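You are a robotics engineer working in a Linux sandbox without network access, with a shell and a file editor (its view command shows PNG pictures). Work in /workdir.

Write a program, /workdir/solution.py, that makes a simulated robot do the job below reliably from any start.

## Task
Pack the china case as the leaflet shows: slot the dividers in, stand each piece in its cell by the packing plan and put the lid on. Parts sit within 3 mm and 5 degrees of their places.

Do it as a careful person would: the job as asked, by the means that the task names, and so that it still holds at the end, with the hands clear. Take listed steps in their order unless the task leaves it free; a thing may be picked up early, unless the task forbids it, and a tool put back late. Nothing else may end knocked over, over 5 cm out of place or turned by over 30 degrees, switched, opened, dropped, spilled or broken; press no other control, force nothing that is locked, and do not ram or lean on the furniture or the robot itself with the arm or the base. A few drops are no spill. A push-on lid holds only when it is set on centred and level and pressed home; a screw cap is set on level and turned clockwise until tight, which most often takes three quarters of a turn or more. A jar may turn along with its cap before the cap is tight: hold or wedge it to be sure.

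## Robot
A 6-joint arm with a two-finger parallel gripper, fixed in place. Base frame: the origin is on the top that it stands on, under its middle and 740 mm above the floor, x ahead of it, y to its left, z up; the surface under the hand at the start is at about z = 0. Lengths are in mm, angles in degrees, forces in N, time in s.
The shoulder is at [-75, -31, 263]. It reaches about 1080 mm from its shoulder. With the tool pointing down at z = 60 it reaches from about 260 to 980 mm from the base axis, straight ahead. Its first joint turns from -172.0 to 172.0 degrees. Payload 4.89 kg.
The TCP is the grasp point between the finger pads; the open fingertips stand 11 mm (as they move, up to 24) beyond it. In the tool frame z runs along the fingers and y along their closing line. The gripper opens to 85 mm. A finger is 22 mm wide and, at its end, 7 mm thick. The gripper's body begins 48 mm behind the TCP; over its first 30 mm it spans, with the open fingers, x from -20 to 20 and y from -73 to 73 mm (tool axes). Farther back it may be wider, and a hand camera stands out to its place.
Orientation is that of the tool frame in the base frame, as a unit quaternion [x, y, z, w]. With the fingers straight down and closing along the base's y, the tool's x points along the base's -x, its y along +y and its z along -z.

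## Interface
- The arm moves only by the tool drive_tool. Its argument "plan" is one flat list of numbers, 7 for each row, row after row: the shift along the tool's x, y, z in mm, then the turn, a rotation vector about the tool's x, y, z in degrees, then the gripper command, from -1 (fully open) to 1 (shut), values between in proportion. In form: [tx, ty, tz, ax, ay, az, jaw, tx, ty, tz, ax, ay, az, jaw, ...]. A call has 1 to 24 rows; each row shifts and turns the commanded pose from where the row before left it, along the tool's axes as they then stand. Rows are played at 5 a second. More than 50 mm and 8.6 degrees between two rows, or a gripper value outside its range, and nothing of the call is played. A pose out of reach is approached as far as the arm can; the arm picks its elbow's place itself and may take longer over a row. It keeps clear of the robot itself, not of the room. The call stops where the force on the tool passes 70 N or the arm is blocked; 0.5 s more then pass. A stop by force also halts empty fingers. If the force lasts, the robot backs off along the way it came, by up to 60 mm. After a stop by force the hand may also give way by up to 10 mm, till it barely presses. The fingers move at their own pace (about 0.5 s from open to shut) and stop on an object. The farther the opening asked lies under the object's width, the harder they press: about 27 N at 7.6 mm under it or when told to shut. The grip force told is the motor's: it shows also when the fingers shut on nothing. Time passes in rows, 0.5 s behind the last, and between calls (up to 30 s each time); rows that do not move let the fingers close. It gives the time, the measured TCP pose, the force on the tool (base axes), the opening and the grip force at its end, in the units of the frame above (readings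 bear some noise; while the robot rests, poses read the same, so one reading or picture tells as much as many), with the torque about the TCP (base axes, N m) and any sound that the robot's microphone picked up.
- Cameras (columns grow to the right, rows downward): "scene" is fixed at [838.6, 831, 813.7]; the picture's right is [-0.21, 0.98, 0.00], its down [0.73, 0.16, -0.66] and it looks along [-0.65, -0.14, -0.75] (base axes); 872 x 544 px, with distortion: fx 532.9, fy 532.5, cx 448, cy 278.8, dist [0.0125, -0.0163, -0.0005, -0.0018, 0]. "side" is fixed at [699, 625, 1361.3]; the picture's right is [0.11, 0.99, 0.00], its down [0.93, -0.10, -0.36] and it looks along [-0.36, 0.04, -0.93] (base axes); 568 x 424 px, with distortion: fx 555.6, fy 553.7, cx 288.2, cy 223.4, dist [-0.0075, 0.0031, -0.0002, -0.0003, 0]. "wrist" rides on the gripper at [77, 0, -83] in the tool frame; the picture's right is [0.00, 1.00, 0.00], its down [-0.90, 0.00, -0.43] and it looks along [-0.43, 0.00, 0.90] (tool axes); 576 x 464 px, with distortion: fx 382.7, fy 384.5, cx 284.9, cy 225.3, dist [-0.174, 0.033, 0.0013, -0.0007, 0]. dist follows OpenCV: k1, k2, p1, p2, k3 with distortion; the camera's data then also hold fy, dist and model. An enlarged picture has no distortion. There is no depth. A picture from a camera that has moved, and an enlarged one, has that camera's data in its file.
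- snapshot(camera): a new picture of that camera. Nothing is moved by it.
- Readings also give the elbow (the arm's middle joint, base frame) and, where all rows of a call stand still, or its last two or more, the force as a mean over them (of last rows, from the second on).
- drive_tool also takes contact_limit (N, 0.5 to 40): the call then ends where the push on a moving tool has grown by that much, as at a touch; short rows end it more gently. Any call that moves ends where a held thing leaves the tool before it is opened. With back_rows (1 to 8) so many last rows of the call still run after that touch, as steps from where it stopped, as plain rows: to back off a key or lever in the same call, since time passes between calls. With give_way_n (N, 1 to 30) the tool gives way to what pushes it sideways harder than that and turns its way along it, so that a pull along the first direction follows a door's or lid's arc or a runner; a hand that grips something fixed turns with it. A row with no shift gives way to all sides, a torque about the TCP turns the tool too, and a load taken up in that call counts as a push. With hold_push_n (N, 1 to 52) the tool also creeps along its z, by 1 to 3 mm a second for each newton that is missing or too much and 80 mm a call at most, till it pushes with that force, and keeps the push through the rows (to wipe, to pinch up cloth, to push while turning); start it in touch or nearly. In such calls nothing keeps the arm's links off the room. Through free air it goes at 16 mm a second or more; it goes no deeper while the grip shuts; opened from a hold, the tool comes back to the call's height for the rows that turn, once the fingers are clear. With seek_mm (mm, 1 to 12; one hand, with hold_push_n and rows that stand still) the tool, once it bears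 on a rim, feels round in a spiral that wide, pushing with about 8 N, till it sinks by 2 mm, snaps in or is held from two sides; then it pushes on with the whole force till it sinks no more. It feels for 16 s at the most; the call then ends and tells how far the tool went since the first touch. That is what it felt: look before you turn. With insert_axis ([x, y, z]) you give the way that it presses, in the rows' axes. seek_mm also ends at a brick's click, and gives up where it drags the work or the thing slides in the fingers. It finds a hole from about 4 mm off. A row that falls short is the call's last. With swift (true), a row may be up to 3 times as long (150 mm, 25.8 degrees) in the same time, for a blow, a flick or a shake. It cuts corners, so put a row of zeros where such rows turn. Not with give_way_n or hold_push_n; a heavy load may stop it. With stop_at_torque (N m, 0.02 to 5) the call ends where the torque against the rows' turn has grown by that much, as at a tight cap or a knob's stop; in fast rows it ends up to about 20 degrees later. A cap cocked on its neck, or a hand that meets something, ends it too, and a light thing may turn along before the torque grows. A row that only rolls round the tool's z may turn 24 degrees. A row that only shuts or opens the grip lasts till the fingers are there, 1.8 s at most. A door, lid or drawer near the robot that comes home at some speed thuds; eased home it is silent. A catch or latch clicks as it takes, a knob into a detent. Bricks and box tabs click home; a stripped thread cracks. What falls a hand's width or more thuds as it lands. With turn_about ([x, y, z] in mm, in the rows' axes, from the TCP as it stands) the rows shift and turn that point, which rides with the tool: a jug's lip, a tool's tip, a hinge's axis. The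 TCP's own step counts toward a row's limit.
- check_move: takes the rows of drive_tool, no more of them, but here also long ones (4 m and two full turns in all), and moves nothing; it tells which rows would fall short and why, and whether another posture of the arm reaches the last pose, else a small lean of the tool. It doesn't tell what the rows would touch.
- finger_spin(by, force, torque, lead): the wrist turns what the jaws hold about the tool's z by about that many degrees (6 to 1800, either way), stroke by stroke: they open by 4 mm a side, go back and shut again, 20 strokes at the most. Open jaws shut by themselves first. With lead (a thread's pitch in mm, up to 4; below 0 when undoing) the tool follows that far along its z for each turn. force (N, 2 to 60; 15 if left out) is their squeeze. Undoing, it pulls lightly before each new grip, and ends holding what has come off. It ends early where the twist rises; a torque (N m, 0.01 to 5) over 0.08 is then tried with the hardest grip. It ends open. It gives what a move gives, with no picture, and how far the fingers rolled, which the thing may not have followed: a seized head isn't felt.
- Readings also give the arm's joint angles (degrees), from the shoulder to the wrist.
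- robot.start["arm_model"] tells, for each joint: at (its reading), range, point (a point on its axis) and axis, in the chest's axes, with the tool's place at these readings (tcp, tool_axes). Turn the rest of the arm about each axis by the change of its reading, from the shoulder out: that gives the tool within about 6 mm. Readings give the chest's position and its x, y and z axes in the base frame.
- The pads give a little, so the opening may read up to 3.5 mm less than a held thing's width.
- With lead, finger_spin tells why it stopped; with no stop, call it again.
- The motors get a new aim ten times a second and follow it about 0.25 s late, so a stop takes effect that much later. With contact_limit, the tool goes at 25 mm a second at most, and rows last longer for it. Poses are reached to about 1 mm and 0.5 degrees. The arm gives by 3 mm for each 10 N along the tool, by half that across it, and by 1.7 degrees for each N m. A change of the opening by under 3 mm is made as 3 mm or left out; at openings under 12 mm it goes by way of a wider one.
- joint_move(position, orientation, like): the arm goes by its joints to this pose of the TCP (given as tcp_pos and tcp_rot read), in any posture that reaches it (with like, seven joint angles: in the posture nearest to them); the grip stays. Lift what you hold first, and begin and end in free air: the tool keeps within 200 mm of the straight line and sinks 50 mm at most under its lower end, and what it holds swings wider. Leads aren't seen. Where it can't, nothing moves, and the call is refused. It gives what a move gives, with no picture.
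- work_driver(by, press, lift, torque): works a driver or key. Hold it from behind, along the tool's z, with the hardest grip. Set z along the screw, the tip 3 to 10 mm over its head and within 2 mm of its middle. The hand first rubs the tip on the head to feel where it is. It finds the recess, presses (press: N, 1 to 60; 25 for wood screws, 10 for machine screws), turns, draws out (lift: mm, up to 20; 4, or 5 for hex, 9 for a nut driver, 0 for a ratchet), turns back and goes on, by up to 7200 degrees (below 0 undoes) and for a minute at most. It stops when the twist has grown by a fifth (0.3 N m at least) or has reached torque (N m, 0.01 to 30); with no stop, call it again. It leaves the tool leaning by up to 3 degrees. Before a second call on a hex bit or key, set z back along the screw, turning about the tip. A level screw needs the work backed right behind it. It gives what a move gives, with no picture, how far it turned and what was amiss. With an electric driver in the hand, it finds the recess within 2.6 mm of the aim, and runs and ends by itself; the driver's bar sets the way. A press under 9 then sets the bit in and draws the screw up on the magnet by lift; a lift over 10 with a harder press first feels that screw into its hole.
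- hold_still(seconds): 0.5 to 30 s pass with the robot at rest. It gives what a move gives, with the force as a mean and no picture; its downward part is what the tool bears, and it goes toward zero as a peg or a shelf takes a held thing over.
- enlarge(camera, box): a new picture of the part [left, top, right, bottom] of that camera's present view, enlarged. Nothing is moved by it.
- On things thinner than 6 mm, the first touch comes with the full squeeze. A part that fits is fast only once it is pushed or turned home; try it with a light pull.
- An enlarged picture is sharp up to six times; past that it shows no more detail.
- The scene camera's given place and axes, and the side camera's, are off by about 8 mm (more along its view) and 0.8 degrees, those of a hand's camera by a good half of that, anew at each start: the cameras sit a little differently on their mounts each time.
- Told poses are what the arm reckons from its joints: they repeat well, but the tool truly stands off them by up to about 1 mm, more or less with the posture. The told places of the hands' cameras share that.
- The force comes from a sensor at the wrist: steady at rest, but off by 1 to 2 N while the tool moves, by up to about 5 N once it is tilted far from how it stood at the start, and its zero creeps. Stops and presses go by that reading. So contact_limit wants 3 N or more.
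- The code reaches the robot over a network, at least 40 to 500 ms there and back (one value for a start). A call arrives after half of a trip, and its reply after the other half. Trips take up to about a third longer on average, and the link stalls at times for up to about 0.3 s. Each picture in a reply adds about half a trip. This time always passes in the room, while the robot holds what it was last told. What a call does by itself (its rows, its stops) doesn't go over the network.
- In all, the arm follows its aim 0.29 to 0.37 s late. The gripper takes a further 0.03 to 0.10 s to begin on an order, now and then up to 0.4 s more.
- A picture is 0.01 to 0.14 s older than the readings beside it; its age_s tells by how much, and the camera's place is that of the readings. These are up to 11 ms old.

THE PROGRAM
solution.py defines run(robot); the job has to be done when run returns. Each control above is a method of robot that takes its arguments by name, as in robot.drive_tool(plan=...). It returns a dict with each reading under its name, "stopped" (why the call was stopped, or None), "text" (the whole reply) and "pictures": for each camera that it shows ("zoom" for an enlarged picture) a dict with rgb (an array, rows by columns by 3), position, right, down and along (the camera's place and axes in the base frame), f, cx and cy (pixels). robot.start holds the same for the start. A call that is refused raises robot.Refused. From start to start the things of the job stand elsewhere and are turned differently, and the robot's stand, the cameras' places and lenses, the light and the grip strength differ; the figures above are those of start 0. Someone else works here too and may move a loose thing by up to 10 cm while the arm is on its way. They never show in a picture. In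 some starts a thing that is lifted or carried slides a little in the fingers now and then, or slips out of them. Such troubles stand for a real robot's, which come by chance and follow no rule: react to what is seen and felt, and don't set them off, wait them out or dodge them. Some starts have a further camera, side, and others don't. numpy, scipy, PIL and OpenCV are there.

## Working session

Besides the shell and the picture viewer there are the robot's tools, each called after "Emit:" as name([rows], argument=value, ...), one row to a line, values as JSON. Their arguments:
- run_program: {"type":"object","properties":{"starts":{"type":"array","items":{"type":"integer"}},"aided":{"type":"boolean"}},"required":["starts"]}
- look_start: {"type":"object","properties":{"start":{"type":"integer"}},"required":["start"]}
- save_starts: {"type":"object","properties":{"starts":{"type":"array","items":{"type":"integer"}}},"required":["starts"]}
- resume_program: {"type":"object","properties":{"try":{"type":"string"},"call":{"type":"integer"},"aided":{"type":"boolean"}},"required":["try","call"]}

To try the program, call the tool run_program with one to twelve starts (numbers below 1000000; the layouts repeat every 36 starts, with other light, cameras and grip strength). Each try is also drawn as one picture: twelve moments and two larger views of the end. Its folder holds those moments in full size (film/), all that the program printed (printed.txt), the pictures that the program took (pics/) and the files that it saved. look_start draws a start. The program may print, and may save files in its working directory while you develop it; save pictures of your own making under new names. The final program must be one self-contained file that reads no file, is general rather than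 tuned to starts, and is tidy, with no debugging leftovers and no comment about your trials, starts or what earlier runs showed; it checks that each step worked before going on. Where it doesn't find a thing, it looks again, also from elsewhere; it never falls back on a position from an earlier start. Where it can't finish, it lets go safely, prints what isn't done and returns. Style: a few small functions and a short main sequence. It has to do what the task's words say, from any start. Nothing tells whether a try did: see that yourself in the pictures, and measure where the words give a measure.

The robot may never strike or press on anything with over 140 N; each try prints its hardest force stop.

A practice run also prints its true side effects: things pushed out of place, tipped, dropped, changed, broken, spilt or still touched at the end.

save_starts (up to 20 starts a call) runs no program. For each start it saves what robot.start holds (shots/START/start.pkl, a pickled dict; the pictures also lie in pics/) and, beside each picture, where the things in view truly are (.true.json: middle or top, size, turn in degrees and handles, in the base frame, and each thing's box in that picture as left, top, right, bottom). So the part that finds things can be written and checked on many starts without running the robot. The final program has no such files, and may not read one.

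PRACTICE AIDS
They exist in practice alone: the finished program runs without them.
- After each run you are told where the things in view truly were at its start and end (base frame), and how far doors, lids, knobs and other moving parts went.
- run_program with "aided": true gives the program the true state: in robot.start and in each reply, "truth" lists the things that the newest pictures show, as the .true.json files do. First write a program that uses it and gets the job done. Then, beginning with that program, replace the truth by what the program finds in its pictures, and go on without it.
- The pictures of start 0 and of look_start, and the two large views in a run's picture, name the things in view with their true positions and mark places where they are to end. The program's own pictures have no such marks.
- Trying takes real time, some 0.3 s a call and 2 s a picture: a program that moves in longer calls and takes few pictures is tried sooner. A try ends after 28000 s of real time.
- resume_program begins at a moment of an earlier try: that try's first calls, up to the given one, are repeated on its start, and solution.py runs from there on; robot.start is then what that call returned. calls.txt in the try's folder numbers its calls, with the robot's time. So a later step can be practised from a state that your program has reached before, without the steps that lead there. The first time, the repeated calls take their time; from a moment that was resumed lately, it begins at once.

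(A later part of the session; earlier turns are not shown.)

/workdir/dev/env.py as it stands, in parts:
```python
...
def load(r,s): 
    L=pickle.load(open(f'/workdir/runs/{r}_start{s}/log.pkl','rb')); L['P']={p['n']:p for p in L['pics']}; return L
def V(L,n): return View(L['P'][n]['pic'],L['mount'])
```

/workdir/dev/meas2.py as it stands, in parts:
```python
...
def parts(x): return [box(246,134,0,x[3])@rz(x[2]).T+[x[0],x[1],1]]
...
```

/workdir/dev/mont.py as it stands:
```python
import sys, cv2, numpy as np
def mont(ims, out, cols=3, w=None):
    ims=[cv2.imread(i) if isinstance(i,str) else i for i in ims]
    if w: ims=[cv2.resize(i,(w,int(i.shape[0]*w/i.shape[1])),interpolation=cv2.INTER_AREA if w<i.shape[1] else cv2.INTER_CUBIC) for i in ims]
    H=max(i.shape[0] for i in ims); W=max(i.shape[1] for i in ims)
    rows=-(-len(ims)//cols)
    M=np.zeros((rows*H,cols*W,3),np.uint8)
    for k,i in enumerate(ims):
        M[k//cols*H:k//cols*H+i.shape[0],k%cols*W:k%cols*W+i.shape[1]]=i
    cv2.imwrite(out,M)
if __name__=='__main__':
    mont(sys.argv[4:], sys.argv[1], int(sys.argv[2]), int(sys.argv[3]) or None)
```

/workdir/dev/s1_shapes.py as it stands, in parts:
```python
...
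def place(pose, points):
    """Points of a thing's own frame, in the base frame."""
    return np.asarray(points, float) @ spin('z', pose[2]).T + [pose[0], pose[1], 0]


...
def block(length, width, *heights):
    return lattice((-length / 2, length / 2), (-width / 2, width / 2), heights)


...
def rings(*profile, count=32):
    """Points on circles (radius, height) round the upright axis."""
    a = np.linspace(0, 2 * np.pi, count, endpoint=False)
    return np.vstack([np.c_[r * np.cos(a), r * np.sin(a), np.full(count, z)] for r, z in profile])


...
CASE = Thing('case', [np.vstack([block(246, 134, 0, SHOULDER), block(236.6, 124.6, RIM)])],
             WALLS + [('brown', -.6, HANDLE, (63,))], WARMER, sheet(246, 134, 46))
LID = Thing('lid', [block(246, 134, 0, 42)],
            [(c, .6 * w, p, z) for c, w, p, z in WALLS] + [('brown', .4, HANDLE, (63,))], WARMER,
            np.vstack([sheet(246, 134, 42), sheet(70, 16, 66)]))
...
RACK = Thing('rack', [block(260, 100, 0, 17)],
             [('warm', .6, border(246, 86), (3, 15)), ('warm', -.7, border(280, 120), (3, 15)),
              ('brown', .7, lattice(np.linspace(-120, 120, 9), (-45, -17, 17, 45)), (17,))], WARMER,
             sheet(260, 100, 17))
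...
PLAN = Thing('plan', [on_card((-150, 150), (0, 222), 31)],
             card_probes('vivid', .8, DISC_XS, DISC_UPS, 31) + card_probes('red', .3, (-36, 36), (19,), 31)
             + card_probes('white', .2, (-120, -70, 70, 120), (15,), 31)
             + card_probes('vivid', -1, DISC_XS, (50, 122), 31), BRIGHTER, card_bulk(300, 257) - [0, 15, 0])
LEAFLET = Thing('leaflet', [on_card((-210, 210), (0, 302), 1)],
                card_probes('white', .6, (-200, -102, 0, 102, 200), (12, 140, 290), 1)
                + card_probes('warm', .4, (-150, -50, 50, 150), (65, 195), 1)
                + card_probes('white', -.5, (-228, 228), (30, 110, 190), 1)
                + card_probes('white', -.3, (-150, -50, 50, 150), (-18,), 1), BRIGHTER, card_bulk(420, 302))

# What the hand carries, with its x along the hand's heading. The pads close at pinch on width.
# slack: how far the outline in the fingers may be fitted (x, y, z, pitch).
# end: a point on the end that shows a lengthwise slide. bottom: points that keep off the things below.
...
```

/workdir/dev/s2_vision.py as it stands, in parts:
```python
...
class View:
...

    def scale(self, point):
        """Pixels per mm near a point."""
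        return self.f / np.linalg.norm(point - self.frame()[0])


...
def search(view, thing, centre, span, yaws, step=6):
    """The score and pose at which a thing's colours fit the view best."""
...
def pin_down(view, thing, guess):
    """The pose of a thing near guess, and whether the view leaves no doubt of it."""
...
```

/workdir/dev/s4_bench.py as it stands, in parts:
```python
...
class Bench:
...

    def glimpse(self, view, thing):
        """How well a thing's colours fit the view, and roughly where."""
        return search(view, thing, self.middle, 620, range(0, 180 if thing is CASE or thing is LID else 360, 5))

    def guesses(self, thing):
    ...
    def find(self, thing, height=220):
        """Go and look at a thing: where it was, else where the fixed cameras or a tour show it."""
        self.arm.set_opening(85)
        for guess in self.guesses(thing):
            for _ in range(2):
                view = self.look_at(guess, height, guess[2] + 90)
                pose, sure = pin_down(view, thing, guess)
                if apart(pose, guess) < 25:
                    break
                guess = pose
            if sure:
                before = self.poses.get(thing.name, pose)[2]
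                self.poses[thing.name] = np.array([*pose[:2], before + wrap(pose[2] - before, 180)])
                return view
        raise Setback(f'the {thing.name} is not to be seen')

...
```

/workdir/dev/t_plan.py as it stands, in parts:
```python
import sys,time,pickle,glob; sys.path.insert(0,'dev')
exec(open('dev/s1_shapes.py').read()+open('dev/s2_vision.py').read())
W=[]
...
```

```bash
cd /workdir; cat dev/s5_hands.py dev/s6_job.py
```

```text
# ---------------------------------------------------------------- handling

TILTS = (0, -10, -20, 10, -30, 20, -38, -45)
UP = np.array([0, 0, 1])


def grips(item, foot, headings):
    """Stances at which an upright item can be taken; the hand tilts only for want of reach or room."""
    return (grip_stance(place((*foot[:2], heading), item.pinch + [0, 0, foot[2]]), heading, tilt)
            for tilt in TILTS for heading in headings)


def approach(bench, stances, opening):
    """Open the fingers and bring them over the first stance that will do."""
    stance = bench.choose(stances, opening, 3)
    note('approach', stance.position.round(), np.round(stance[1:]))
    bench.arm.set_opening(opening)
    bench.go(lifted(stance, 50))
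    return stance


def take(bench, item, stance, lift=None, side=UP):
    """Come round an item from that side, grip it and lift it."""
    arm = bench.arm
    arm.move(stance._replace(position=stance.position + 45 * side))
    arm.feel_down(stance)
    require((arm.position - stance.position) @ side < 2.5, f'something is in the way at the {item.name}')
    require(arm.grip() and -4.5 < arm.reading['opening'] - item.width < 1.7, f'the fingers missed the {item.name}')
    bench.held = item, stance
    note('gripped', item.name)
    require(arm.move(lifted(stance, lift or TRAVEL - stance.position[2]), step=20), f'the {item.name} slipped out of the fingers')


def carry(bench, spot, turns):
    """Bring the held item to the case and look how it lies in the fingers. Gives the stance that seats it at spot."""
    arm, (item, taken) = bench.arm, bench.held

    def seat(heading, slid=np.zeros(4)):
        pinch = item.pinch - spin('y', -slid[3]) @ slid[:3] + [0, 0, spot[2]]
        return grip_stance(place((*place(bench.case, spot)[:2], heading), pinch), heading, taken.tilt + slid[3])

    headings = sorted(bench.case[2] + np.array(turns), key=lambda heading: abs(wrap(heading - taken.heading)))
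    heading = bench.choose((at_height(seat(h), TRAVEL) for h in headings if abs(posture(seat(h))[1]) < 155), item.width).heading
    lens = attitude(Stance(None, 0, taken.tilt)) @ [77, 0, -83]
    ahead = lens[0] + (TRAVEL + lens[2] - RIM) * np.tan(np.radians(25 + taken.tilt))
    bench.go(bench.choose((Stance(place((*bench.case[:2], heading), [-ahead * part, 0, TRAVEL + up]), heading, taken.tilt)
                           for part in (1, .6, 0) for up in (0, 50)), item.width))
    view = arm.look()
    require(item is COVER or stands_still(view, bench.case), 'the case has moved')
    level = arm.axes @ attitude(Stance(None, 0, taken.tilt)).T
    slid, met = in_fingers(view, item, arm.position + PAD * arm.axes[:, 2], level)
    note('slid', item.name, slid.round(1), round(met, 2), taken.tilt)
    require(item.end or met > .55, f'the {item.name} does not sit right in the fingers')
    slid[3] *= abs(slid[3]) > 4.5 or item is COVER  # a round outline tells a small pitch badly
    bench.go(at_height(seat(heading, slid), TRAVEL))
    return seat(heading, slid)


def insert(bench, seat, depth, spare):
    """Lower the held item into a snug seat this deep, feeling for the way in if it lands on the rim."""
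    arm, over = bench.arm, lifted(seat, depth + 12)
    if arm.feel_down(over) > 2.5:
        return False
    arm.settle(over)
    left = arm.feel_down(lifted(seat, -2), step=2, force=3) - 2
    for size in (1, 1.6, 2.4):
        if left < spare or arm.reading['opening'] < 1.5:
            break
        arm.wiggle(size, seat)
        left = arm.feel_down(at_height(arm.stance, seat.position[2] - 2), step=2, force=3) - 2
        note('wiggled', size, round(left, 1))
    note('seated', round(left, 1))
    return left < spare


def let_go(bench, spread=10):
    arm = bench.arm
    arm.set_opening(arm.reading['opening'] + spread)
    bench.held = None
    if arm.position[2] < TRAVEL:
        arm.move(at_height(arm.stance, TRAVEL), step=20)


def set_down(bench, seat):
    """Lower the held item until it stands at seat, and leave it there."""
    arm, name = bench.arm, bench.held[0].name
    if arm.position[2] > seat.position[2] + 10:
        require(arm.feel_down(lifted(seat, 7)) < 2.5, f'something is in the way of the {name}')
    left = arm.feel_down(lifted(seat, -7), step=1.5, force=3) - 7
    note('placed', round(left, 1))
    require(arm.reading['stopped'], f'the {name} finds no floor')
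    let_go(bench)


def press(bench, point, heading):
    """Press on a point with the shut fingers. Gives how much too high it stays."""
    arm, aim = bench.arm, Stance(point + [0, 0, TIP], heading)
    arm.set_opening(0)
    aim = bench.choose((aim, aim._replace(heading=heading + 180)), 0, -5)
    bench.go(lifted(aim, 45))
    arm.feel_down(lifted(aim, 6), force=8)
    left = arm.feel_down(lifted(aim, -4), step=1, force=10) - 4
    arm.move(at_height(aim, TRAVEL), step=20)
    note('pressed', round(left, 1))
    return left


def put_back(bench):
    """Return what is still held to where it was taken, and open the hand."""
    arm = bench.arm
    if bench.held and arm.grip():
        item, taken = bench.held
        arm.move(at_height(arm.stance, TRAVEL), step=10)
        bench.go(at_height(taken, TRAVEL))
        if item is LONG or item is SHORT:
            insert(bench, taken, 12, 3)
        arm.feel_down(lifted(taken, -3), step=3, force=6)
    let_go(bench, 14)
    arm.set_opening(85)


# ---------------------------------------------------------------- what has fallen

RIGHTING = ((0, -50), (0, -43), (180, 35), (0, -58), (180, 24))  # turn and tilt of grips that can stand a piece up
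OVERHANG, LEAN = 44, 63


def stand_up(bench, kind):
    """Stand a fallen piece on a bare spot and give that spot. One that lies badly is first laid down better."""
    def side_grips(pose, choices):
        return (grip_stance(place(pose, item.pinch), pose[2] + turn, *angles) for turn, *angles in choices)

    others = [(turn, tilt, lean) for lean in (0, 12, -12) for tilt in (*TILTS, 35) for turn in (0, 180)]
    for _ in range(3):
        pose, item = bench.find_fallen(kind)
        spots = bench.bare_spots()
        grip = approach(bench, side_grips(pose, (*RIGHTING, *others)), item.width + 14)
        take(bench, item, grip)
        turn, headings = round(grip.heading - pose[2]), grip.heading + np.array(sorted(range(-180, 180, 20), key=abs))
        if (turn, grip.tilt) in RIGHTING and not grip.lean:
            tilt = grip.tilt + (SLOPE - 90 if turn else 90 - SLOPE)
            seats = (grip_stance(spot + [0, 0, 58], heading, tilt) for spot in spots for heading in headings)
        else:
            obstacles, tilt = bench.obstacles(), None
            handy = ((*spot[:2], heading) for spot in spots for heading in headings
                     for later in side_grips((*spot[:2], heading), RIGHTING[:1])
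                     if abs(posture(later)[1]) < 140 and in_reach(later) and bench.room([later], 60, obstacles) > 12)
            seats = (next(side_grips(laid, [(turn, *grip[2:])])) for laid in handy)
        seat = bench.choose(seats, item.width + 10, 8)
        bench.go(at_height(seat, TRAVEL))
        set_down(bench, seat)
        if tilt is not None:
            return (seat.position + PAD * attitude(seat)[:, 2]) * [1, 1, 0]
    raise Setback(f'the {item.name} cannot be stood up')


def rests_on_lid(lid, length):
    """Poses of a flat divider that juts out over the lid's side, each with a grip on the faces of that end."""
    for turn, half, offset in ((90, 67, 85), (270, 67, 85), (0, 123, 42), (180, 123, 42)):
        for aside in (offset, -offset):
            for lean in (LEAN, -LEAN):
                frame = lid + [0, 0, turn]
                pinch = place(frame, [13 - OVERHANG - half, aside - 6.6 * np.sign(lean), 61])
                middle = place(frame, [length / 2 - OVERHANG - half, aside, 0])
                yield np.array([*middle[:2], frame[2] + 180 * (lean > 0)]), grip_stance(pinch, frame[2], 0, lean)


def rack_again(bench, item, row):
    """Stand a fallen divider in the rack. It is laid on the lid first, so that a finger gets under its end."""
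    def edge_grip(pose, turn, height=0):
        return grip_stance(place(pose, flat.pinch + [0, 0, height]), pose[2] + turn)

    arm, rack, length = bench.arm, bench.poses[RACK.name], np.ptp(item.bottom[:, 0])
    bench.find(LID)
    pose, flat = bench.find_fallen(item.name)
    edges = approach(bench, (edge_grip(pose, turn) for turn in (0, 180)), flat.width + 11)
    rests = [(edge_grip(rest, edges.heading - pose[2], 42), faces) for rest, faces in rests_on_lid(bench.poses[LID.name], length)]
    chosen = bench.choose((faces for rest, faces in rests if in_reach(rest)), 52, 6)
    rest = next(rest for rest, faces in rests if faces is chosen)
    take(bench, flat, edges)
    bench.go(at_height(rest, TRAVEL))
    set_down(bench, rest)
    back, by_its_end = -attitude(chosen)[:, 2], item._replace(pinch=np.array([13 - length / 2, 0, 40]))
    seat = bench.choose((grip_stance(place((*place(rack, [along, row, 0])[:2], heading), by_its_end.pinch), heading)
                         for along in (0, length / 2 - 120, 120 - length / 2) for heading in (rack[2], rack[2] + 180)), 18, 3)
    arm.set_opening(52)
    bench.go(chosen._replace(position=chosen.position + 45 * back))
    take(bench, by_its_end, chosen, side=back)
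    bench.held = by_its_end, seat
    bench.go(at_height(seat, TRAVEL))
    insert(bench, seat, 16, 5)
    let_go(bench)


# ---------------------------------------------------------------- the job

DIAGONALS = (45, 135, 225, 315)


def survey(bench):
    """Find the things, the side of the case that bears the label, and how the wrist camera truly sits."""
    arm = bench.arm
    arm.move(at_height(arm.stance, ABOVE_ALL))
    fixed = [arm.look(camera) for camera in bench.cameras]
    for thing in (PLAN, LEAFLET, LID, RACK, CASE):
        score, pose = max((bench.glimpse(view, thing) for view in fixed), key=lambda found: found[0])
        note('glimpse', thing.name, round(score, 2), pose.round())
        if score > .45:
            bench.poses[thing.name] = pose
    bench.find(CASE, ABOVE_ALL)
    case, views = bench.case, []
    above = Stance(np.array([*case[:2], ABOVE_ALL]), 0)
    for turn in range(-150, 151, 60):
        bench.go(above._replace(heading=posture(above)[0] + turn))
        views.append(arm.look())
    for side, back, height in ((90, 115, 200), (90, -10, 170), (-90, -10, 170), (-90, 115, 200)):
        bench.go(bench.choose((Stance(place(case + [0, 0, side + turn], [-back, 0, height + up]), case[2] + side + turn)
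                               for up in (0, 50, 100) for turn in (0, 15, -15, 30, -30)), 85))
        views.append(arm.look())
    case, mount, met = calibrate(views, case)
    note('calibrate', case.round(2), mount.round(2), met.round(2))
    require(met.min() > .45, 'the case did not stay in its place')
    arm.mount[:] = mount
    labels = [label_share(views, case + [0, 0, turn]) for turn in (0, 180)]
    note('labels', np.round(labels, 2))
    require(max(labels) > max(.1, 3 * min(labels)), 'the label on the case is not to be seen')
    bench.poses[CASE.name] = case + [0, 0, 180 * np.argmax(labels)]
    bench.find(LID)
    for view in views[:6]:
        bench.note_pieces(view)
    note('pieces', ' '.join('%s(%.0f,%.0f)' % (s.kind, *s.foot[:2]) for s in bench.loose))


def study_plan(bench):
    plans = (read_plan(view, bench.glimpse(view, PLAN)[1]) for view in bench.all_views())
    bench.plan = next(filter(None, plans), None)
    require(bench.plan, 'the packing plan cannot be read')


def take_divider(bench, item):
    for _ in range(3):
        view = bench.find(RACK)
        racked = spot_dividers(view, bench.poses[RACK.name])
        found = sorted((pose for seen, _, pose in racked if seen is item), key=lambda pose: apart(pose, SHOULDER_AT))
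        if found:
            pose = refine([view], item, found[0], (5, 3, 2, 1), (3, 3, 1))[0]
            return take(bench, item, approach(bench, grips(item, [*pose[:2], 0], (pose[2], pose[2] + 180)), item.width + 16))
        rack_again(bench, item, min(ROWS, key=[row for _, row, _ in racked].count))
    raise Setback(f'the {item.name} does not stay in the rack')


def press_home(bench, item, point, heading):
    """Press a part that was put in place; if the fingers meet nothing there, it isn't fitted."""
    left = press(bench, place(bench.case, point), bench.case[2] + heading)
    if left < -2.5:
        bench.fitted.discard((item.name, *point))
    require(abs(left) < 1.8, f'the {item.name} is not home')


def slot_divider(bench, item, along):
    point, turn = ((16, 0, RIM), 0) if item is LONG else ((along, 16, RIM), 90)
    bench.find(CASE)
    if (item.name, *point) not in bench.fitted:
        take_divider(bench, item)
        seat = carry(bench, [along, 0, FLOOR - 5], (turn, turn + 180))
        require(insert(bench, seat, RIM - FLOOR, 14), f'the {item.name} does not go into its slots')
        let_go(bench)
        bench.fitted.add((item.name, *point))
    press_home(bench, item, point, turn)


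def bring_piece(bench, kind, cell):
    arm, item = bench.arm, KINDS[kind].item
    foot = bench.claim_piece(kind)
    if foot is None:
        foot = stand_up(bench, kind)
    headings = arm.stance.heading + np.array(sorted(range(-180, 180, 8), key=abs))
    stance = approach(bench, grips(item, foot, headings), item.width + (11 if foot[2] else 16))
    found = [seen.foot for seen in spot_pieces(arm.look(), foot, 45) if seen.kind == kind and apart(seen.foot, foot) < 20]
    require(found, f'the {item.name} is no longer there')
    take(bench, item, grip_stance(found[0] + item.pinch, *stance[1:]))
    set_down(bench, carry(bench, [*cell, FLOOR], DIAGONALS))


def centre_piece(bench, item, foot, cell):
    """Ease a piece over to the middle of its cell."""
    stance = approach(bench, grips(item, foot, bench.case[2] + np.array(DIAGONALS)), item.width + 10)
    take(bench, item, stance, lift=5)
    seat = stance._replace(position=stance.position + bench.cell_floor(cell) - foot)
    bench.arm.move(lifted(seat, 5))
    set_down(bench, seat)


def pack_piece(bench, number):
    """Look into the piece's cell, and do what is wanting, until it stands in the middle."""
    kind, cell = bench.plan[number]
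    for allowed in (1.7, 1.7, 2, 2.3, 2.6):
        foot = piece_in_cell(bench.find(CASE), kind, bench.cell_floor(cell))
        bench.packed.discard(cell)
        if foot is None:
            bring_piece(bench, kind, cell)
        elif apart(foot, bench.cell_floor(cell)) > allowed:
            centre_piece(bench, KINDS[kind].item, foot, cell)
        else:
            bench.loose = [seen for seen in bench.loose if apart(seen.foot, foot) > 28]
            return bench.packed.add(cell)
    raise Setback(f'the {KINDS[kind].item.name} does not stay in the middle of its cell')


def close_lid(bench):
    point = (0, 0, SHOULDER + 66)
    if (COVER.name, *point) not in bench.fitted:
        view = bench.find(CASE)
        feet = [(piece_in_cell(view, kind, bench.cell_floor(cell)), bench.cell_floor(cell)) for kind, cell in bench.plan]
        for number, (foot, middle) in enumerate(feet):
            if foot is None or apart(foot, middle) > 2.3:
                pack_piece(bench, number)
        bench.find(LID)
        pose = bench.poses[LID.name]
        take(bench, COVER, approach(bench, grips(COVER, [*pose[:2], 0], (pose[2], pose[2] + 180)), COVER.width + 20))
        require(insert(bench, carry(bench, [0, 0, SHOULDER], (0, 180)), RIM - SHOULDER, 3), 'the lid does not go on')
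        let_go(bench, 20)
        del bench.poses[LID.name]
        bench.fitted.add((COVER.name, *point))
    press_home(bench, COVER, point, 0)


def persist(bench, step, *details):
    """Do a step. After a setback: free the hand, look round there and try again. Gives the last setback, if any."""
    setback = None
    for _ in range(7):
        try:
            if setback:
                put_back(bench)
                if bench.plan:
                    bench.note_pieces(bench.look_at(bench.arm.position, 280, bench.arm.stance.heading))
            return step(bench, *details)
        except Setback as error:
            note('SETBACK', error)
            setback = error
    return setback


def withdraw(bench):
    """End with the hand open, empty and clear."""
    arm = bench.arm
    try:
        put_back(bench)
    except Setback:
        arm.feel_down(at_height(arm.stance, TIP), step=3, force=6)
        let_go(bench)
    arm.move(at_height(arm.stance, ABOVE_ALL))


STEPS = [('finding the things', survey), ('reading the plan', study_plan), (LONG.name, slot_divider, LONG, 0),
         *((SHORT.name, slot_divider, SHORT, along) for along in (-PITCH, 0, PITCH)),
         *((KINDS[kind].item.name, pack_piece, number) for number, kind in enumerate(CONTENTS)),
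         (COVER.name, close_lid)]


def run(robot):
    bench = Bench(robot)
    for done, (_, *step) in enumerate(STEPS):
        setback = persist(bench, *step)
        if setback:
            print(f'Stopped, as {setback}. Not done: {", ".join(name for name, *_ in STEPS[done:])}.')
            break
    withdraw(bench)
```

```bash
cd /workdir; cat dev/build.sh dev/x_div.py dev/x_piece.py dev/env.py dev/sum.py dev/lg.sh dev/show.py; ls dev; ls
```

```text
#!/bin/bash
cd /workdir
if [ "$1" = dbg ]; then cat dev/s[1-9]_*.py dev/dbg.py $2 > solution.py; else cat dev/s[1-9]_*.py | grep -v '^ *note(' > solution.py; fi
python3 -m py_compile solution.py && wc -l solution.py
# practice: let the long and one short divider fall on the table
STEPS[:] = STEPS[:4]
_take, DROPPED = take, set()
def take(bench, item, stance, **k):
    _take(bench, item, stance, **k)
    if (item is LONG or item is SHORT) and item.name not in DROPPED:
        DROPPED.add(item.name); arm = bench.arm; ob = bench.obstacles()
        spots = bench.bare_spots(); spot = max(spots[:40], key=lambda s: min(ob.query(s + [0, 0, 30])[0], 130) - apart(s, arm.position) / 30)
        bench.go(Stance(spot + [0, 0, TRAVEL], stance.heading + 25, 0, 12)); arm.move(at_height(arm.stance, 90)); arm.set_opening(20)
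        raise Setback('TEST drop')
# practice: let each piece fall over where it stands
STEPS[:] = STEPS[:2] + [STEPS[i] for i in (6, 7, 8, 10, 11, 12, 13)]
_take, DROPPED = take, {}
def take(bench, item, stance, **k):
    if not any(item is x.item for x in KINDS.values()) or k or DROPPED.get(len(bench.packed)): return _take(bench, item, stance, **k)
    DROPPED[len(bench.packed)] = 1; arm = bench.arm
    _take(bench, item, stance, lift=30)
    t = -1 if stance.tilt > -15 else 1
    arm.move(stance._replace(position=stance.position + [0, 0, 25], tilt=stance.tilt + 25 * t, lean=30 * (-1) ** len(DROPPED))); arm.set_opening(75)
    raise Setback('TEST drop')
import sys,time,pickle,glob; sys.path.insert(0,'/workdir/dev')
from mont import *
def note(*a): pass
exec(''.join(open(f).read() for f in sorted(glob.glob('/workdir/dev/s[1-9]_*.py'))))
np.set_printoptions(precision=2,suppress=True,linewidth=170)
def load(r,s): 
    L=pickle.load(open(f'/workdir/runs/{r}_start{s}/log.pkl','rb')); L['P']={p['n']:p for p in L['pics']}; return L
def V(L,n): return View(L['P'][n]['pic'],L['mount'])
import sys,glob,re,pickle,numpy as np
for d in sorted(glob.glob('/workdir/runs/%s_*'%sys.argv[1]),key=lambda d:int(d.split('start')[-1])):
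    try: T=open(d+'/log.txt').read().split('\n')
    except Exception as e: print(d,'no log'); continue
    print('==',d.split('/')[-1]); last=None; out=[]
    for i,l in enumerate(T):
        if l.startswith('# gripped') or ' o 85' in l or l.startswith('# approach'): last=None
        m=re.search(r'\| (.*?) \[(.*?)\] yaw (\S+) tilt (\S+)',l)
        if m:
            cur=np.array([*map(float,m[2].split()),float(m[4])])
            if last is not None and last[0]==m[1] and np.abs(cur-last[1]).max()>1.9 and ' o 0.0' not in l: out.append('  SHIFT@%s %s %s->%s'%(l.split()[0],m[1],last[1],cur))
            last=(m[1],cur)
        if re.match(r'# (SETBACK|wiggled|cpu|WARN)|Traceback|\S*(Error|Setback|Refused|StopIt)',l): out.append('  @%s %s'%(next((x.split()[0] for x in T[i::-1] if x[:1].isdigit()),''),l[:170]))
        if l.startswith('# slid'):
            v=np.array(re.search(r'\[(.*?)\]',l)[1].split(),float)
            if np.abs(v).max()>2.5: out.append('  '+l+'  '+next(x for x in T[i::-1] if ' pic ' in x).split('|')[-1])
        if 'held thing left' in l: out.append('  SLIP '+l[:70])
        if l.startswith('# sits'):
            v=np.array(re.search(r'\[(.*?)\]',l)[1].split(),float)
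            if np.hypot(*v)>1.5: out.append('  '+l)
    print('\n'.join(out[:int(sys.argv[2]) if len(sys.argv)>2 else 25]))
#!/bin/bash
# lg.sh RUN START from to
awk -v a=$3 -v b=$4 '/^[0-9]/{n=$1} n>=a && n<=b' /workdir/runs/$1_start$2/log.txt | grep -v '^# go' | sed 's/insert_=\[[^]]*\]//; s/stopped in row/STOP/; s/: the force on the tool changed by*//; s/ T \[[^]]*\]//; s/  */ /g' | cut -c1-${5:-150}
import sys,pickle,glob; sys.path.insert(0,'/workdir/dev')
from mont import *
ims=[]
for a in sys.argv[3:]:
    if ':' in a:
        r,s=a.split(':'); P={p['n']:p for p in pickle.load(open(f'/workdir/runs/{r}_start{s}/log.pkl','rb'))['pics']}; continue
    n=min(P,key=lambda k:abs(k-int(a))); im=P[n]['pic']['rgb'][...,::-1].copy(); cv2.putText(im,f'{s}:{n}',(5,25),0,.9,(0,255,255),2); ims.append(im)
mont(ims,'/workdir/v/a.png',int(sys.argv[1]),int(sys.argv[2]))
base.py
build.sh
cal1.py
cards.py
col.py
collect.py
data.py
dbg.py
env.py
fake.py
geo.py
lg.sh
meas.py
meas2.py
mont.py
s1_shapes.py
s2_vision.py
s3_arm.py
s4_bench.py
s5_hands.py
s6_job.py
scenes.pkl
show.py
sum.py
t_cal.py
t_div.py
t_gl.py
t_hand.py
t_pieces.py
t_plan.py
t_salt.py
t_scene.py
x1.pkl
x_div.py
x_piece.py
x_settle.py
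__pycache__
dev
old
pics
runs
shots
solution.py
start0
v
```

```bash
cd /workdir; cat dev/dbg.py; cat dev/fake.py; ls runs
```

```text
# ---------------------------------------------------------------- development only
import pickle, time, traceback
LOG = open('log.txt', 'w'); STATE = {}
np.set_printoptions(precision=2, suppress=True, linewidth=200)
def note(*a):
    print('#', *a, file=LOG, flush=True); STATE['tag'] = str(a[0])
class Rec:
    def __init__(s, r):
        s.r = r; s.start = r.start; s.Refused = r.Refused; s.pics = []; s.n = 0; s.last = r.start; s.seen = {}
    def __getattr__(s, name):
        def f(**k):
            x = getattr(s.r, name)(**k); s.n += 1
            if 'tcp_pos' in x: s.last = x
            p = np.array(s.last['tcp_pos']); A = Rotation.from_quat(s.last['tcp_rot']).as_matrix(); h = np.degrees(np.arctan2(-A[0, 1], A[1, 1]))
            held = ''
            T = [t for t in x.get('truth') or [] if 'rack' not in t['name'] and t['name'] != 'china case']
            if T and s.last['grip_force'] > 5:
                t = min(T, key=lambda t: np.linalg.norm(t['centre'] - p))
                if np.linalg.norm(t['centre'] - p) < 90: held = '| %s %s yaw %.0f tilt %s' % (t['name'], np.round(spin('z', -h) @ (t['centre'] - p), 1), wrap(t['yaw'] - h, 180), t['tilt'])
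            if name == 'enlarge':
                s.pics.append(dict(n=s.n, tag=STATE.get('tag'), camera=k['camera'], pic=x['pictures']['zoom'], truth=x.get('truth'), pos=p, axes=A, opening=s.last['opening']))
                print(s.n, 'pic', k['camera'], held, file=LOG, flush=True)
            else:
                o = ' '.join('%s=%s' % (a[:7], b) for a, b in k.items() if a != 'plan')
                snd = [l for l in x['text'].split('\n') if 'sound' in l.lower() or 'heard' in l.lower() or 'short' in l.lower()]
                print(s.n, 't%.0f' % x['clock'], 'r%d' % (len(k.get('plan', [])) // 7), o, p, 'h%.1f' % h, 'F', x['ft_force'], 'T', x['ft_torque'], 'o', x['opening'], (x['stopped'] or '')[:50], *snd, held, file=LOG, flush=True)
            return x
        return f
_run, _Bench = run, Bench
class Bench(_Bench):
    def __init__(s, r):
        super().__init__(r); STATE['bench'] = s
def run(robot):
    rec = Rec(robot); t0 = time.process_time()
    try:
        _run(rec)
    except Exception:
        traceback.print_exc(file=LOG); print('CRASH', traceback.format_exc()[-300:])
    note('cpu', round(time.process_time() - t0))
    b = STATE['bench']
    STATE['bench'].arm.look('scene'); final_report(rec)
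    pickle.dump(dict(pics=rec.pics, mount=b.arm.mount, poses=b.poses), open('log.pkl', 'wb')); LOG.close()
def final_report(rec):
    T = {}
    for p in rec.pics[-2:]:
        for t in p['truth'] or []: T[(t['name'], tuple(t['centre']))] = t
    note('final', [(t['name'], t['centre'], t['yaw'], t['tilt']) for t in T.values()])
S=pickle.load(open('/workdir/dev/scenes.pkl','rb'))
def fake(k):
    pic,und,T=S[k]; p=dict(pic)
    K=np.array([[p['f'],0,p['cx']],[0,p['fy'],p['cy']],[0,0,1]]); p['rgb']=cv2.undistort(p['rgb'],K,np.array(p['dist'],float))
    class R: start=dict(pictures=dict(scene=p))
    b=Bench(R); v=View(p,np.zeros(6))
    for th in (PLAN,LEAFLET,RACK): b.poses[th.name]=b.glimpse(v,th)[1]
    for t in T:
        if t['name'] in('china case','china case lid'): b.poses['case' if t['name']=='china case' else 'lid']=np.array([*t['centre'][:2],t['yaw']])
        if t['name'].split()[-1] in('cup','shaker'): b.loose.append(Sighting(2,'red',np.array([*t['centre'][:2],0])))
    b.arm.look=lambda c: v
    return b
003_start1
004_start1
007_start1
008_start1
008_start12
008_start22
008_start25
009_start1
010_start1
011_start1
012_start0
012_start12
012_start16
012_start22
012_start23
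012_start25
013_start0
013_start12
013_start22
013_start3
014_start1
015_start10
015_start11
015_start2
015_start3
015_start4
015_start5
015_start6
015_start7
015_start8
015_start9
016_start1
016_start2
016_start22
```

```bash
cd /workdir; python3 - <<'E'
import re
p='dev/s2_vision.py'; s=open(p).read()
s=s.replace('''    def scale(self, point):
''','''    def hide(self, solid):
        """Take the colours out where this convex set of points shows."""
        pixels = self.pixels(solid)
        if abs(pixels).max() < 1e5:
            for mask in self.masks.values():
                cv2.fillConvexPoly(mask, cv2.convexHull(pixels.astype(np.int32)), 0)

    def scale(self, point):
''')
open(p,'w').write(s)
p='dev/s4_bench.py'; s=open(p).read()
s=s.replace('''    def glimpse(self, view, thing):
        """How well a thing's colours fit the view, and roughly where."""
        return search(view, thing, self.middle, 620, range(0, 180 if thing is CASE or thing is LID else 360, 5))
''','''    def cleared(self, view, thing):
        """The view; for a fallen thing, without all that is known to stand."""
        if thing.bulk is None:
            for other, solid in SOLIDS:
                if other.name in self.poses:
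                    view.hide(place(self.poses[other.name], solid))
            for seen in self.loose:
                view.hide(rings((23, 0), (23, 64)) + seen.foot)
        return view

    def glimpse(self, view, thing):
        """How well a thing's colours fit the view, and roughly where."""
        yaws = range(0, 180 if thing is CASE or thing is LID else 360, 5)
        return search(self.cleared(view, thing), thing, self.middle, 620, yaws)
''')
s=s.replace("pose, sure = pin_down(view, thing, guess)","pose, sure = pin_down(self.cleared(view, thing), thing, guess)")
open(p,'w').write(s)
p='dev/s1_shapes.py'; s=open(p).read()
s=s.replace('''
# What the hand carries,''','''SOLIDS = ((CASE, block(250, 138, 0, 66)), (LID, block(250, 138, 0, 46)), (RACK, block(264, 104, 0, 47)),
          (PLAN, PLAN.parts[0]), (LEAFLET, LEAFLET.parts[0]))

# What the hand carries,''')
open(p,'w').write(s)
E
grep -n "^# \(guess\|pin\|SETB\|gripped\|seated\|wiggled\|placed\)" runs/016_start22/log.txt | head -50 | cut -c1-110; grep -n "fallen" runs/016_start1/log.txt runs/016_start2/log.txt | cut -c1-130
```

```text
13:# pin case [1.76 1.74 1.74] [695.6 163.6 133.8]
17:# pin case [1.99 1.99 1.99] [694.6 163.5 133.9]
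57:# pin lid [1.68 1.68 1.68] [768.  463.1  18.5]
65:# pin case [1.86 1.86 1.86] [691.1 164.5 313.9]
70:# pin rack [1.95 1.95 1.95] [912.7 269.6  31.5]
79:# gripped long divider
86:# SETBACK TEST drop
98:# pin case [1.9 1.9 1.9] [690.8 164.6 313.8]
103:# pin rack [2.17 2.17 2.17] [910.7 274.9  31.6]
108:# pin lid [1.99 1.99 1.99] [768.2 461.6  18.5]
111:# guess fallen long divider 0.6 [566. 304. 330.]
115:# pin fallen long divider [0.61 0.61 0.6 ] [586.9 319.8 320.9]
119:# pin fallen long divider [0.64 0.71 0.68] [574.4 300.9 333.3]
121:# guess fallen long divider 0.59 [878. 202. 220.]
125:# pin fallen long divider [ 0.61 -0.17  1.03] [910.6 239.7 391.5]
129:# pin fallen long divider [1.26 1.11 1.11] [909.2 236.8 391.6]
138:# SETBACK something is in the way at the long divider
150:# pin case [1.95 1.95 1.95] [691.1 164.5 313.8]
155:# pin rack [2.16 2.16 2.16] [911.  275.   31.6]
160:# pin lid [1.99 1.99 1.99] [768.  461.5  18.5]
163:# guess fallen long divider 0.6 [566. 304. 330.]
167:# pin fallen long divider [0.57 0.69 0.62] [539.2 256.6 347.7]
171:# pin fallen long divider [0.65 0.65 0.59] [539.4 258.6 348.3]
173:# guess fallen long divider 0.6 [878. 202. 220.]
177:# pin fallen long divider [ 0.65 -0.12 -0.12] [880.5 194.  225.4]
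182:# guess fallen long divider 0.59 [872. 196. 220.]
186:# pin fallen long divider [ 0.63 -0.12 -0.14] [871.  182.9 227.8]
190:# guess fallen long divider 0.59 [740. 520.  20.]
194:# pin fallen long divider [0.94 1.1  1.1 ] [781.1 530.3  18.5]
198:# pin fallen long divider [1.1 1.1 1.1] [773.4 528.1  18.5]
207:# SETBACK something is in the way at the long divider
218:# pin case [1.93 1.93 1.93] [691.  164.5 313.8]
223:# pin rack [2.16 2.16 2.16] [910.6 275.   31.6]
228:# pin lid [1.95 1.95 1.95] [768.  461.7  18.6]
231:# guess fallen long divider 0.6 [566. 304. 330.]
235:# pin fallen long divider [0.74 0.7  0.66] [579.9 307.8 327.3]
237:# guess fallen long divider 0.59 [878. 202. 220.]
241:# pin fallen long divider [ 0.67 -0.23 -0.24] [882.5 191.7 224.2]
246:# guess fallen long divider 0.6 [872. 196. 220.]
250:# pin fallen long divider [0.66 1.03 0.02] [911.  241.2 211.6]
254:# pin fallen long divider [0.91 0.91 0.91] [909.3 236.1 211.3]
258:# guess fallen long divider 0.59 [740. 520.  20.]
262:# pin fallen long divider [1.1 1.1 1.1] [719.7 509.7  18.5]
266:# guess fallen long divider 0.59 [776. 418. 200.]
270:# pin fallen long divider [-0.15  1.02  1.02] [749.8 419.3 198.5]
274:# pin fallen long divider [1.01 1.01 1.01] [755.4 418.5 198.6]
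278:# guess fallen long divider 0.59 [266.  -2.  50.]
283:# pin fallen long divider [0.62 0.64 0.58] [266.7  24.8  64.3]
287:# pin fallen long divider [0.6  0.6  0.54] [263.3   9.4  61.8]
292:# guess fallen long divider 0.55 [230.  88. 350.]
runs/016_start1/log.txt:107:# guess fallen long divider 0.62 [ 511. -270.  135.]
runs/016_start1/log.txt:111:# pin fallen long divider [1.1 1.1 1.1] [ 515.2 -283.3  131.7]
runs/016_start1/log.txt:144:# guess fallen long divider 0.62 [ 511. -270.  135.]
runs/016_start1/log.txt:148:# pin fallen long divider [1.1 1.1 1.1] [ 515.2 -283.6  131.7]
runs/016_start1/log.txt:180:# guess fallen long divider 0.63 [ 511. -270.  135.]
runs/016_start1/log.txt:184:# pin fallen long divider [-0.42 -0.4  -0.44] [ 524.4 -275.8  133.6]
runs/016_start1/log.txt:186:# guess fallen long divider 0.57 [559.  36. 310.]
runs/016_start1/log.txt:190:# pin fallen long divider [ 0.92  0.92 -0.21] [548.1  33.1 309.6]
runs/016_start1/log.txt:195:# guess fallen long divider 0.59 [541. -96. 220.]
runs/016_start1/log.txt:199:# pin fallen long divider [0.9 0.9 0.9] [543.5 -97.6 219.6]
runs/016_start1/log.txt:203:# guess fallen long divider 0.6 [541. -90.  35.]
runs/016_start1/log.txt:207:# pin fallen long divider [0.92 0.92 0.92] [543.7 -98.6  39.5]
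runs/016_start1/log.txt:211:# guess fallen long divider 0.68 [295. 252. 340.]
runs/016_start1/log.txt:215:# pin fallen long divider [1.9 1.9 1.7] [292.1 251.3 341.9]
runs/016_start2/log.txt:105:# guess fallen long divider 0.69 [ 334. -437.  325.]
runs/016_start2/log.txt:109:# pin fallen long divider [1.88 1.88 1.68] [ 329.7 -444.8  322.7]
```

```bash
cd /workdir; python3 dev/show.py 2 700 016:22 110 114 118 166; dev/lg.sh 016 22 79 88
```

```text
79 pic wrist 
# pin fallen long divider [1.26 1.11 1.11] [909.2 236.8 391.6]
# WARN tight (np.float64(-0.7484850466452455), Stance(position=array([909.25, 236.77, 22. ]), heading=np.float64(571.5513078305141), tilt=0, lean=0))
# approach [909. 237. 22.] [572. 0. 0.]
80 t108 r1 [910.8 240.6 170.6] h-58.3 F [0.0, 0.1, 0.1] o 52.9 
81 t112 r13 [909.4 236.1 170.6] h-148.6 F [0.0, 0.1, 0.8] o 52.9 
82 t113 r3 [909.5 236.6 72.3] h-148.5 F [0.0, 0.0, 0.6] o 52.9 
83 t114 r1 [909.4 237.6 67.7] h-148.4 F [0.4, 0.0, 2.5] o 52.9 
84 t115 r10 contact=4 [909.3 237.5 67.6] h-148.4 F [0.1, -0.5, 2.4] o 52.9 STOP 2 
# SETBACK something is in the way at the long divider
85 t116 r1 [909.3 237.5 67.6] h-148.4 F [0.6, 0.0, 1.4] o 66.8 
86 t118 r6 [909.2 237.4 170.2] h-148.4 F [0.4, 0.1, 0.6] o 66.8 
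87 t119 r1 [909.2 237.4 170.3] h-148.4 F [0.6, 0.0, 0.4] o 84.8 
88 t124 r24 [868.7 212.3 275.6] h24.6 F [0.2, 0.0, -0.2] o 84.8 
```

View /workdir/v/a.png

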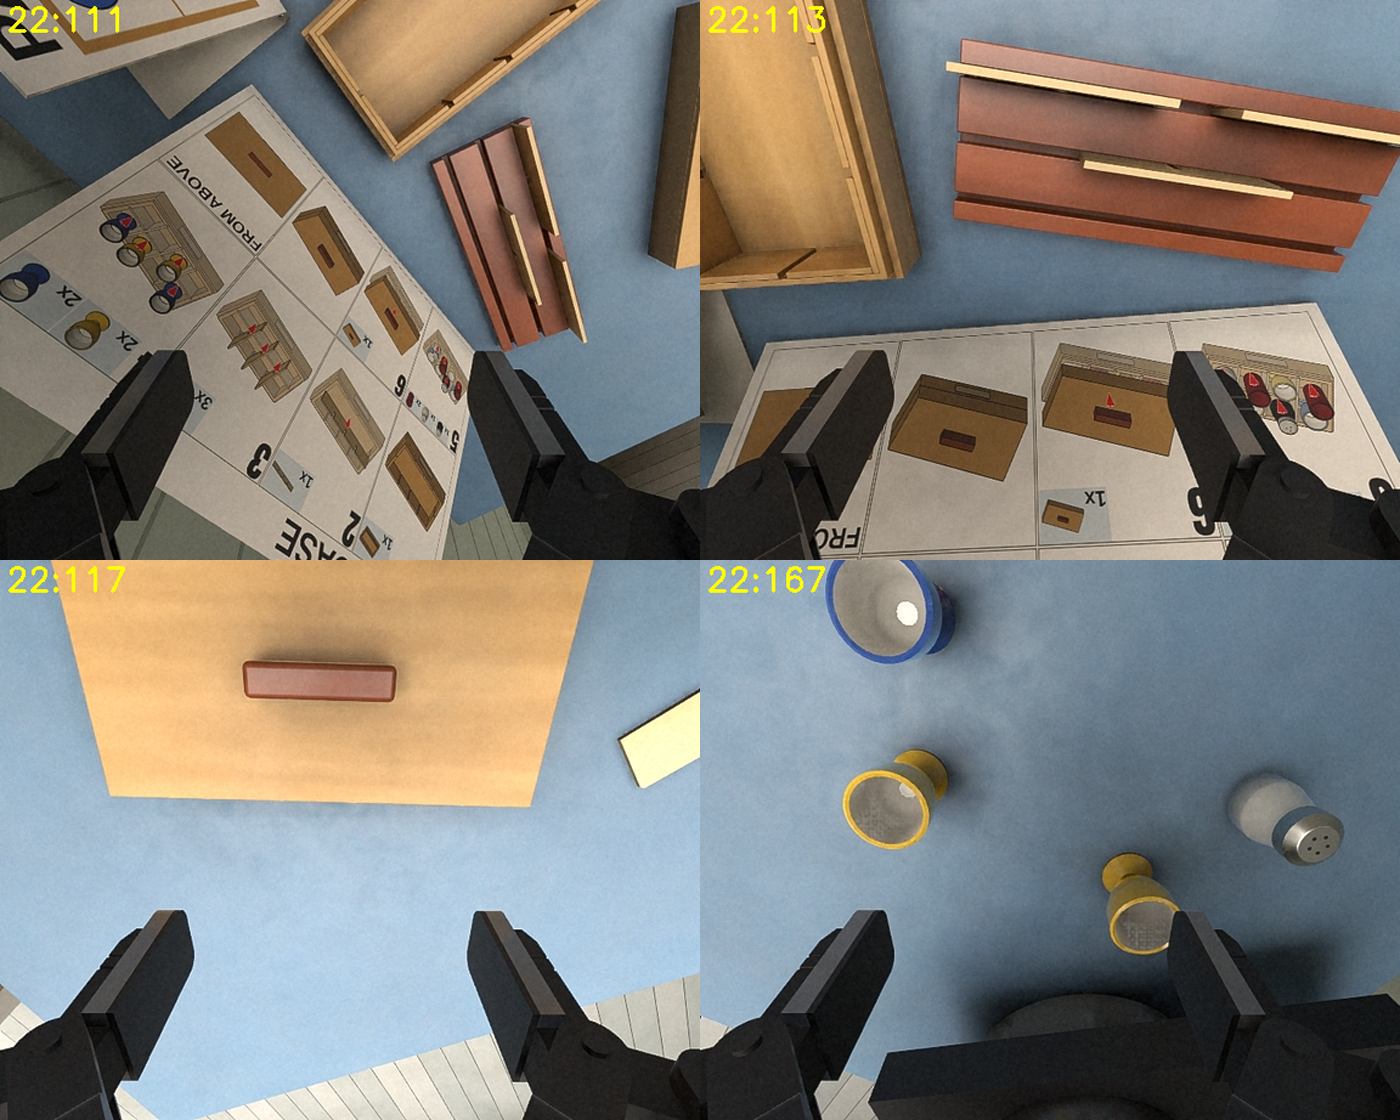

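```bash
cd /workdir; sed -n 109,120p runs/016_start22/log.txt | cut -c1-100; cat > /tmp/t.py <<'E'
exec(open('/workdir/dev/env.py').read())
L=load('016',22)
ns=[n for n in L['P'] if 60<n<76]; print(ns)
ims=[]
for n in ns[-5:-1]:
    v=V(L,n); im=L['P'][n]['pic']['rgb'][...,::-1].copy()
    m=np.dstack([v.masks['table']*200,v.masks['white']*200,v.masks['warm']*255]).astype(np.uint8)
    ims+=[im,m]
mont(ims,'/workdir/v/a.png',4,450)
E
python3 /tmp/t.py
```

```text
69 t99 r1  [768.6 463.5 219.8] h-71.4 F [0.2, -0.7, -0.1] T [0.11, 0.02, 0.0] o 84.8  
70 pic scene 
# guess fallen long divider 0.6 [566. 304. 330.]
# go [12 12 12 12]
71 t102 r8  [565.  304.  170.8] h-120.2 F [0.9, 0.0, 0.5] T [-0.01, 0.12, 0.02] o 84.8  
72 pic wrist 
# pin fallen long divider [0.61 0.61 0.6 ] [586.9 319.8 320.9]
# go [12 12 12 12]
73 t103 r2  [587.8 319.6 169.5] h-129.1 F [0.5, -1.0, 0.3] T [0.13, 0.04, 0.0] o 84.8  
74 pic wrist 
# pin fallen long divider [0.64 0.71 0.68] [574.4 300.9 333.3]
75 pic side 
[62, 65, 68, 70, 72, 74, 75]
```

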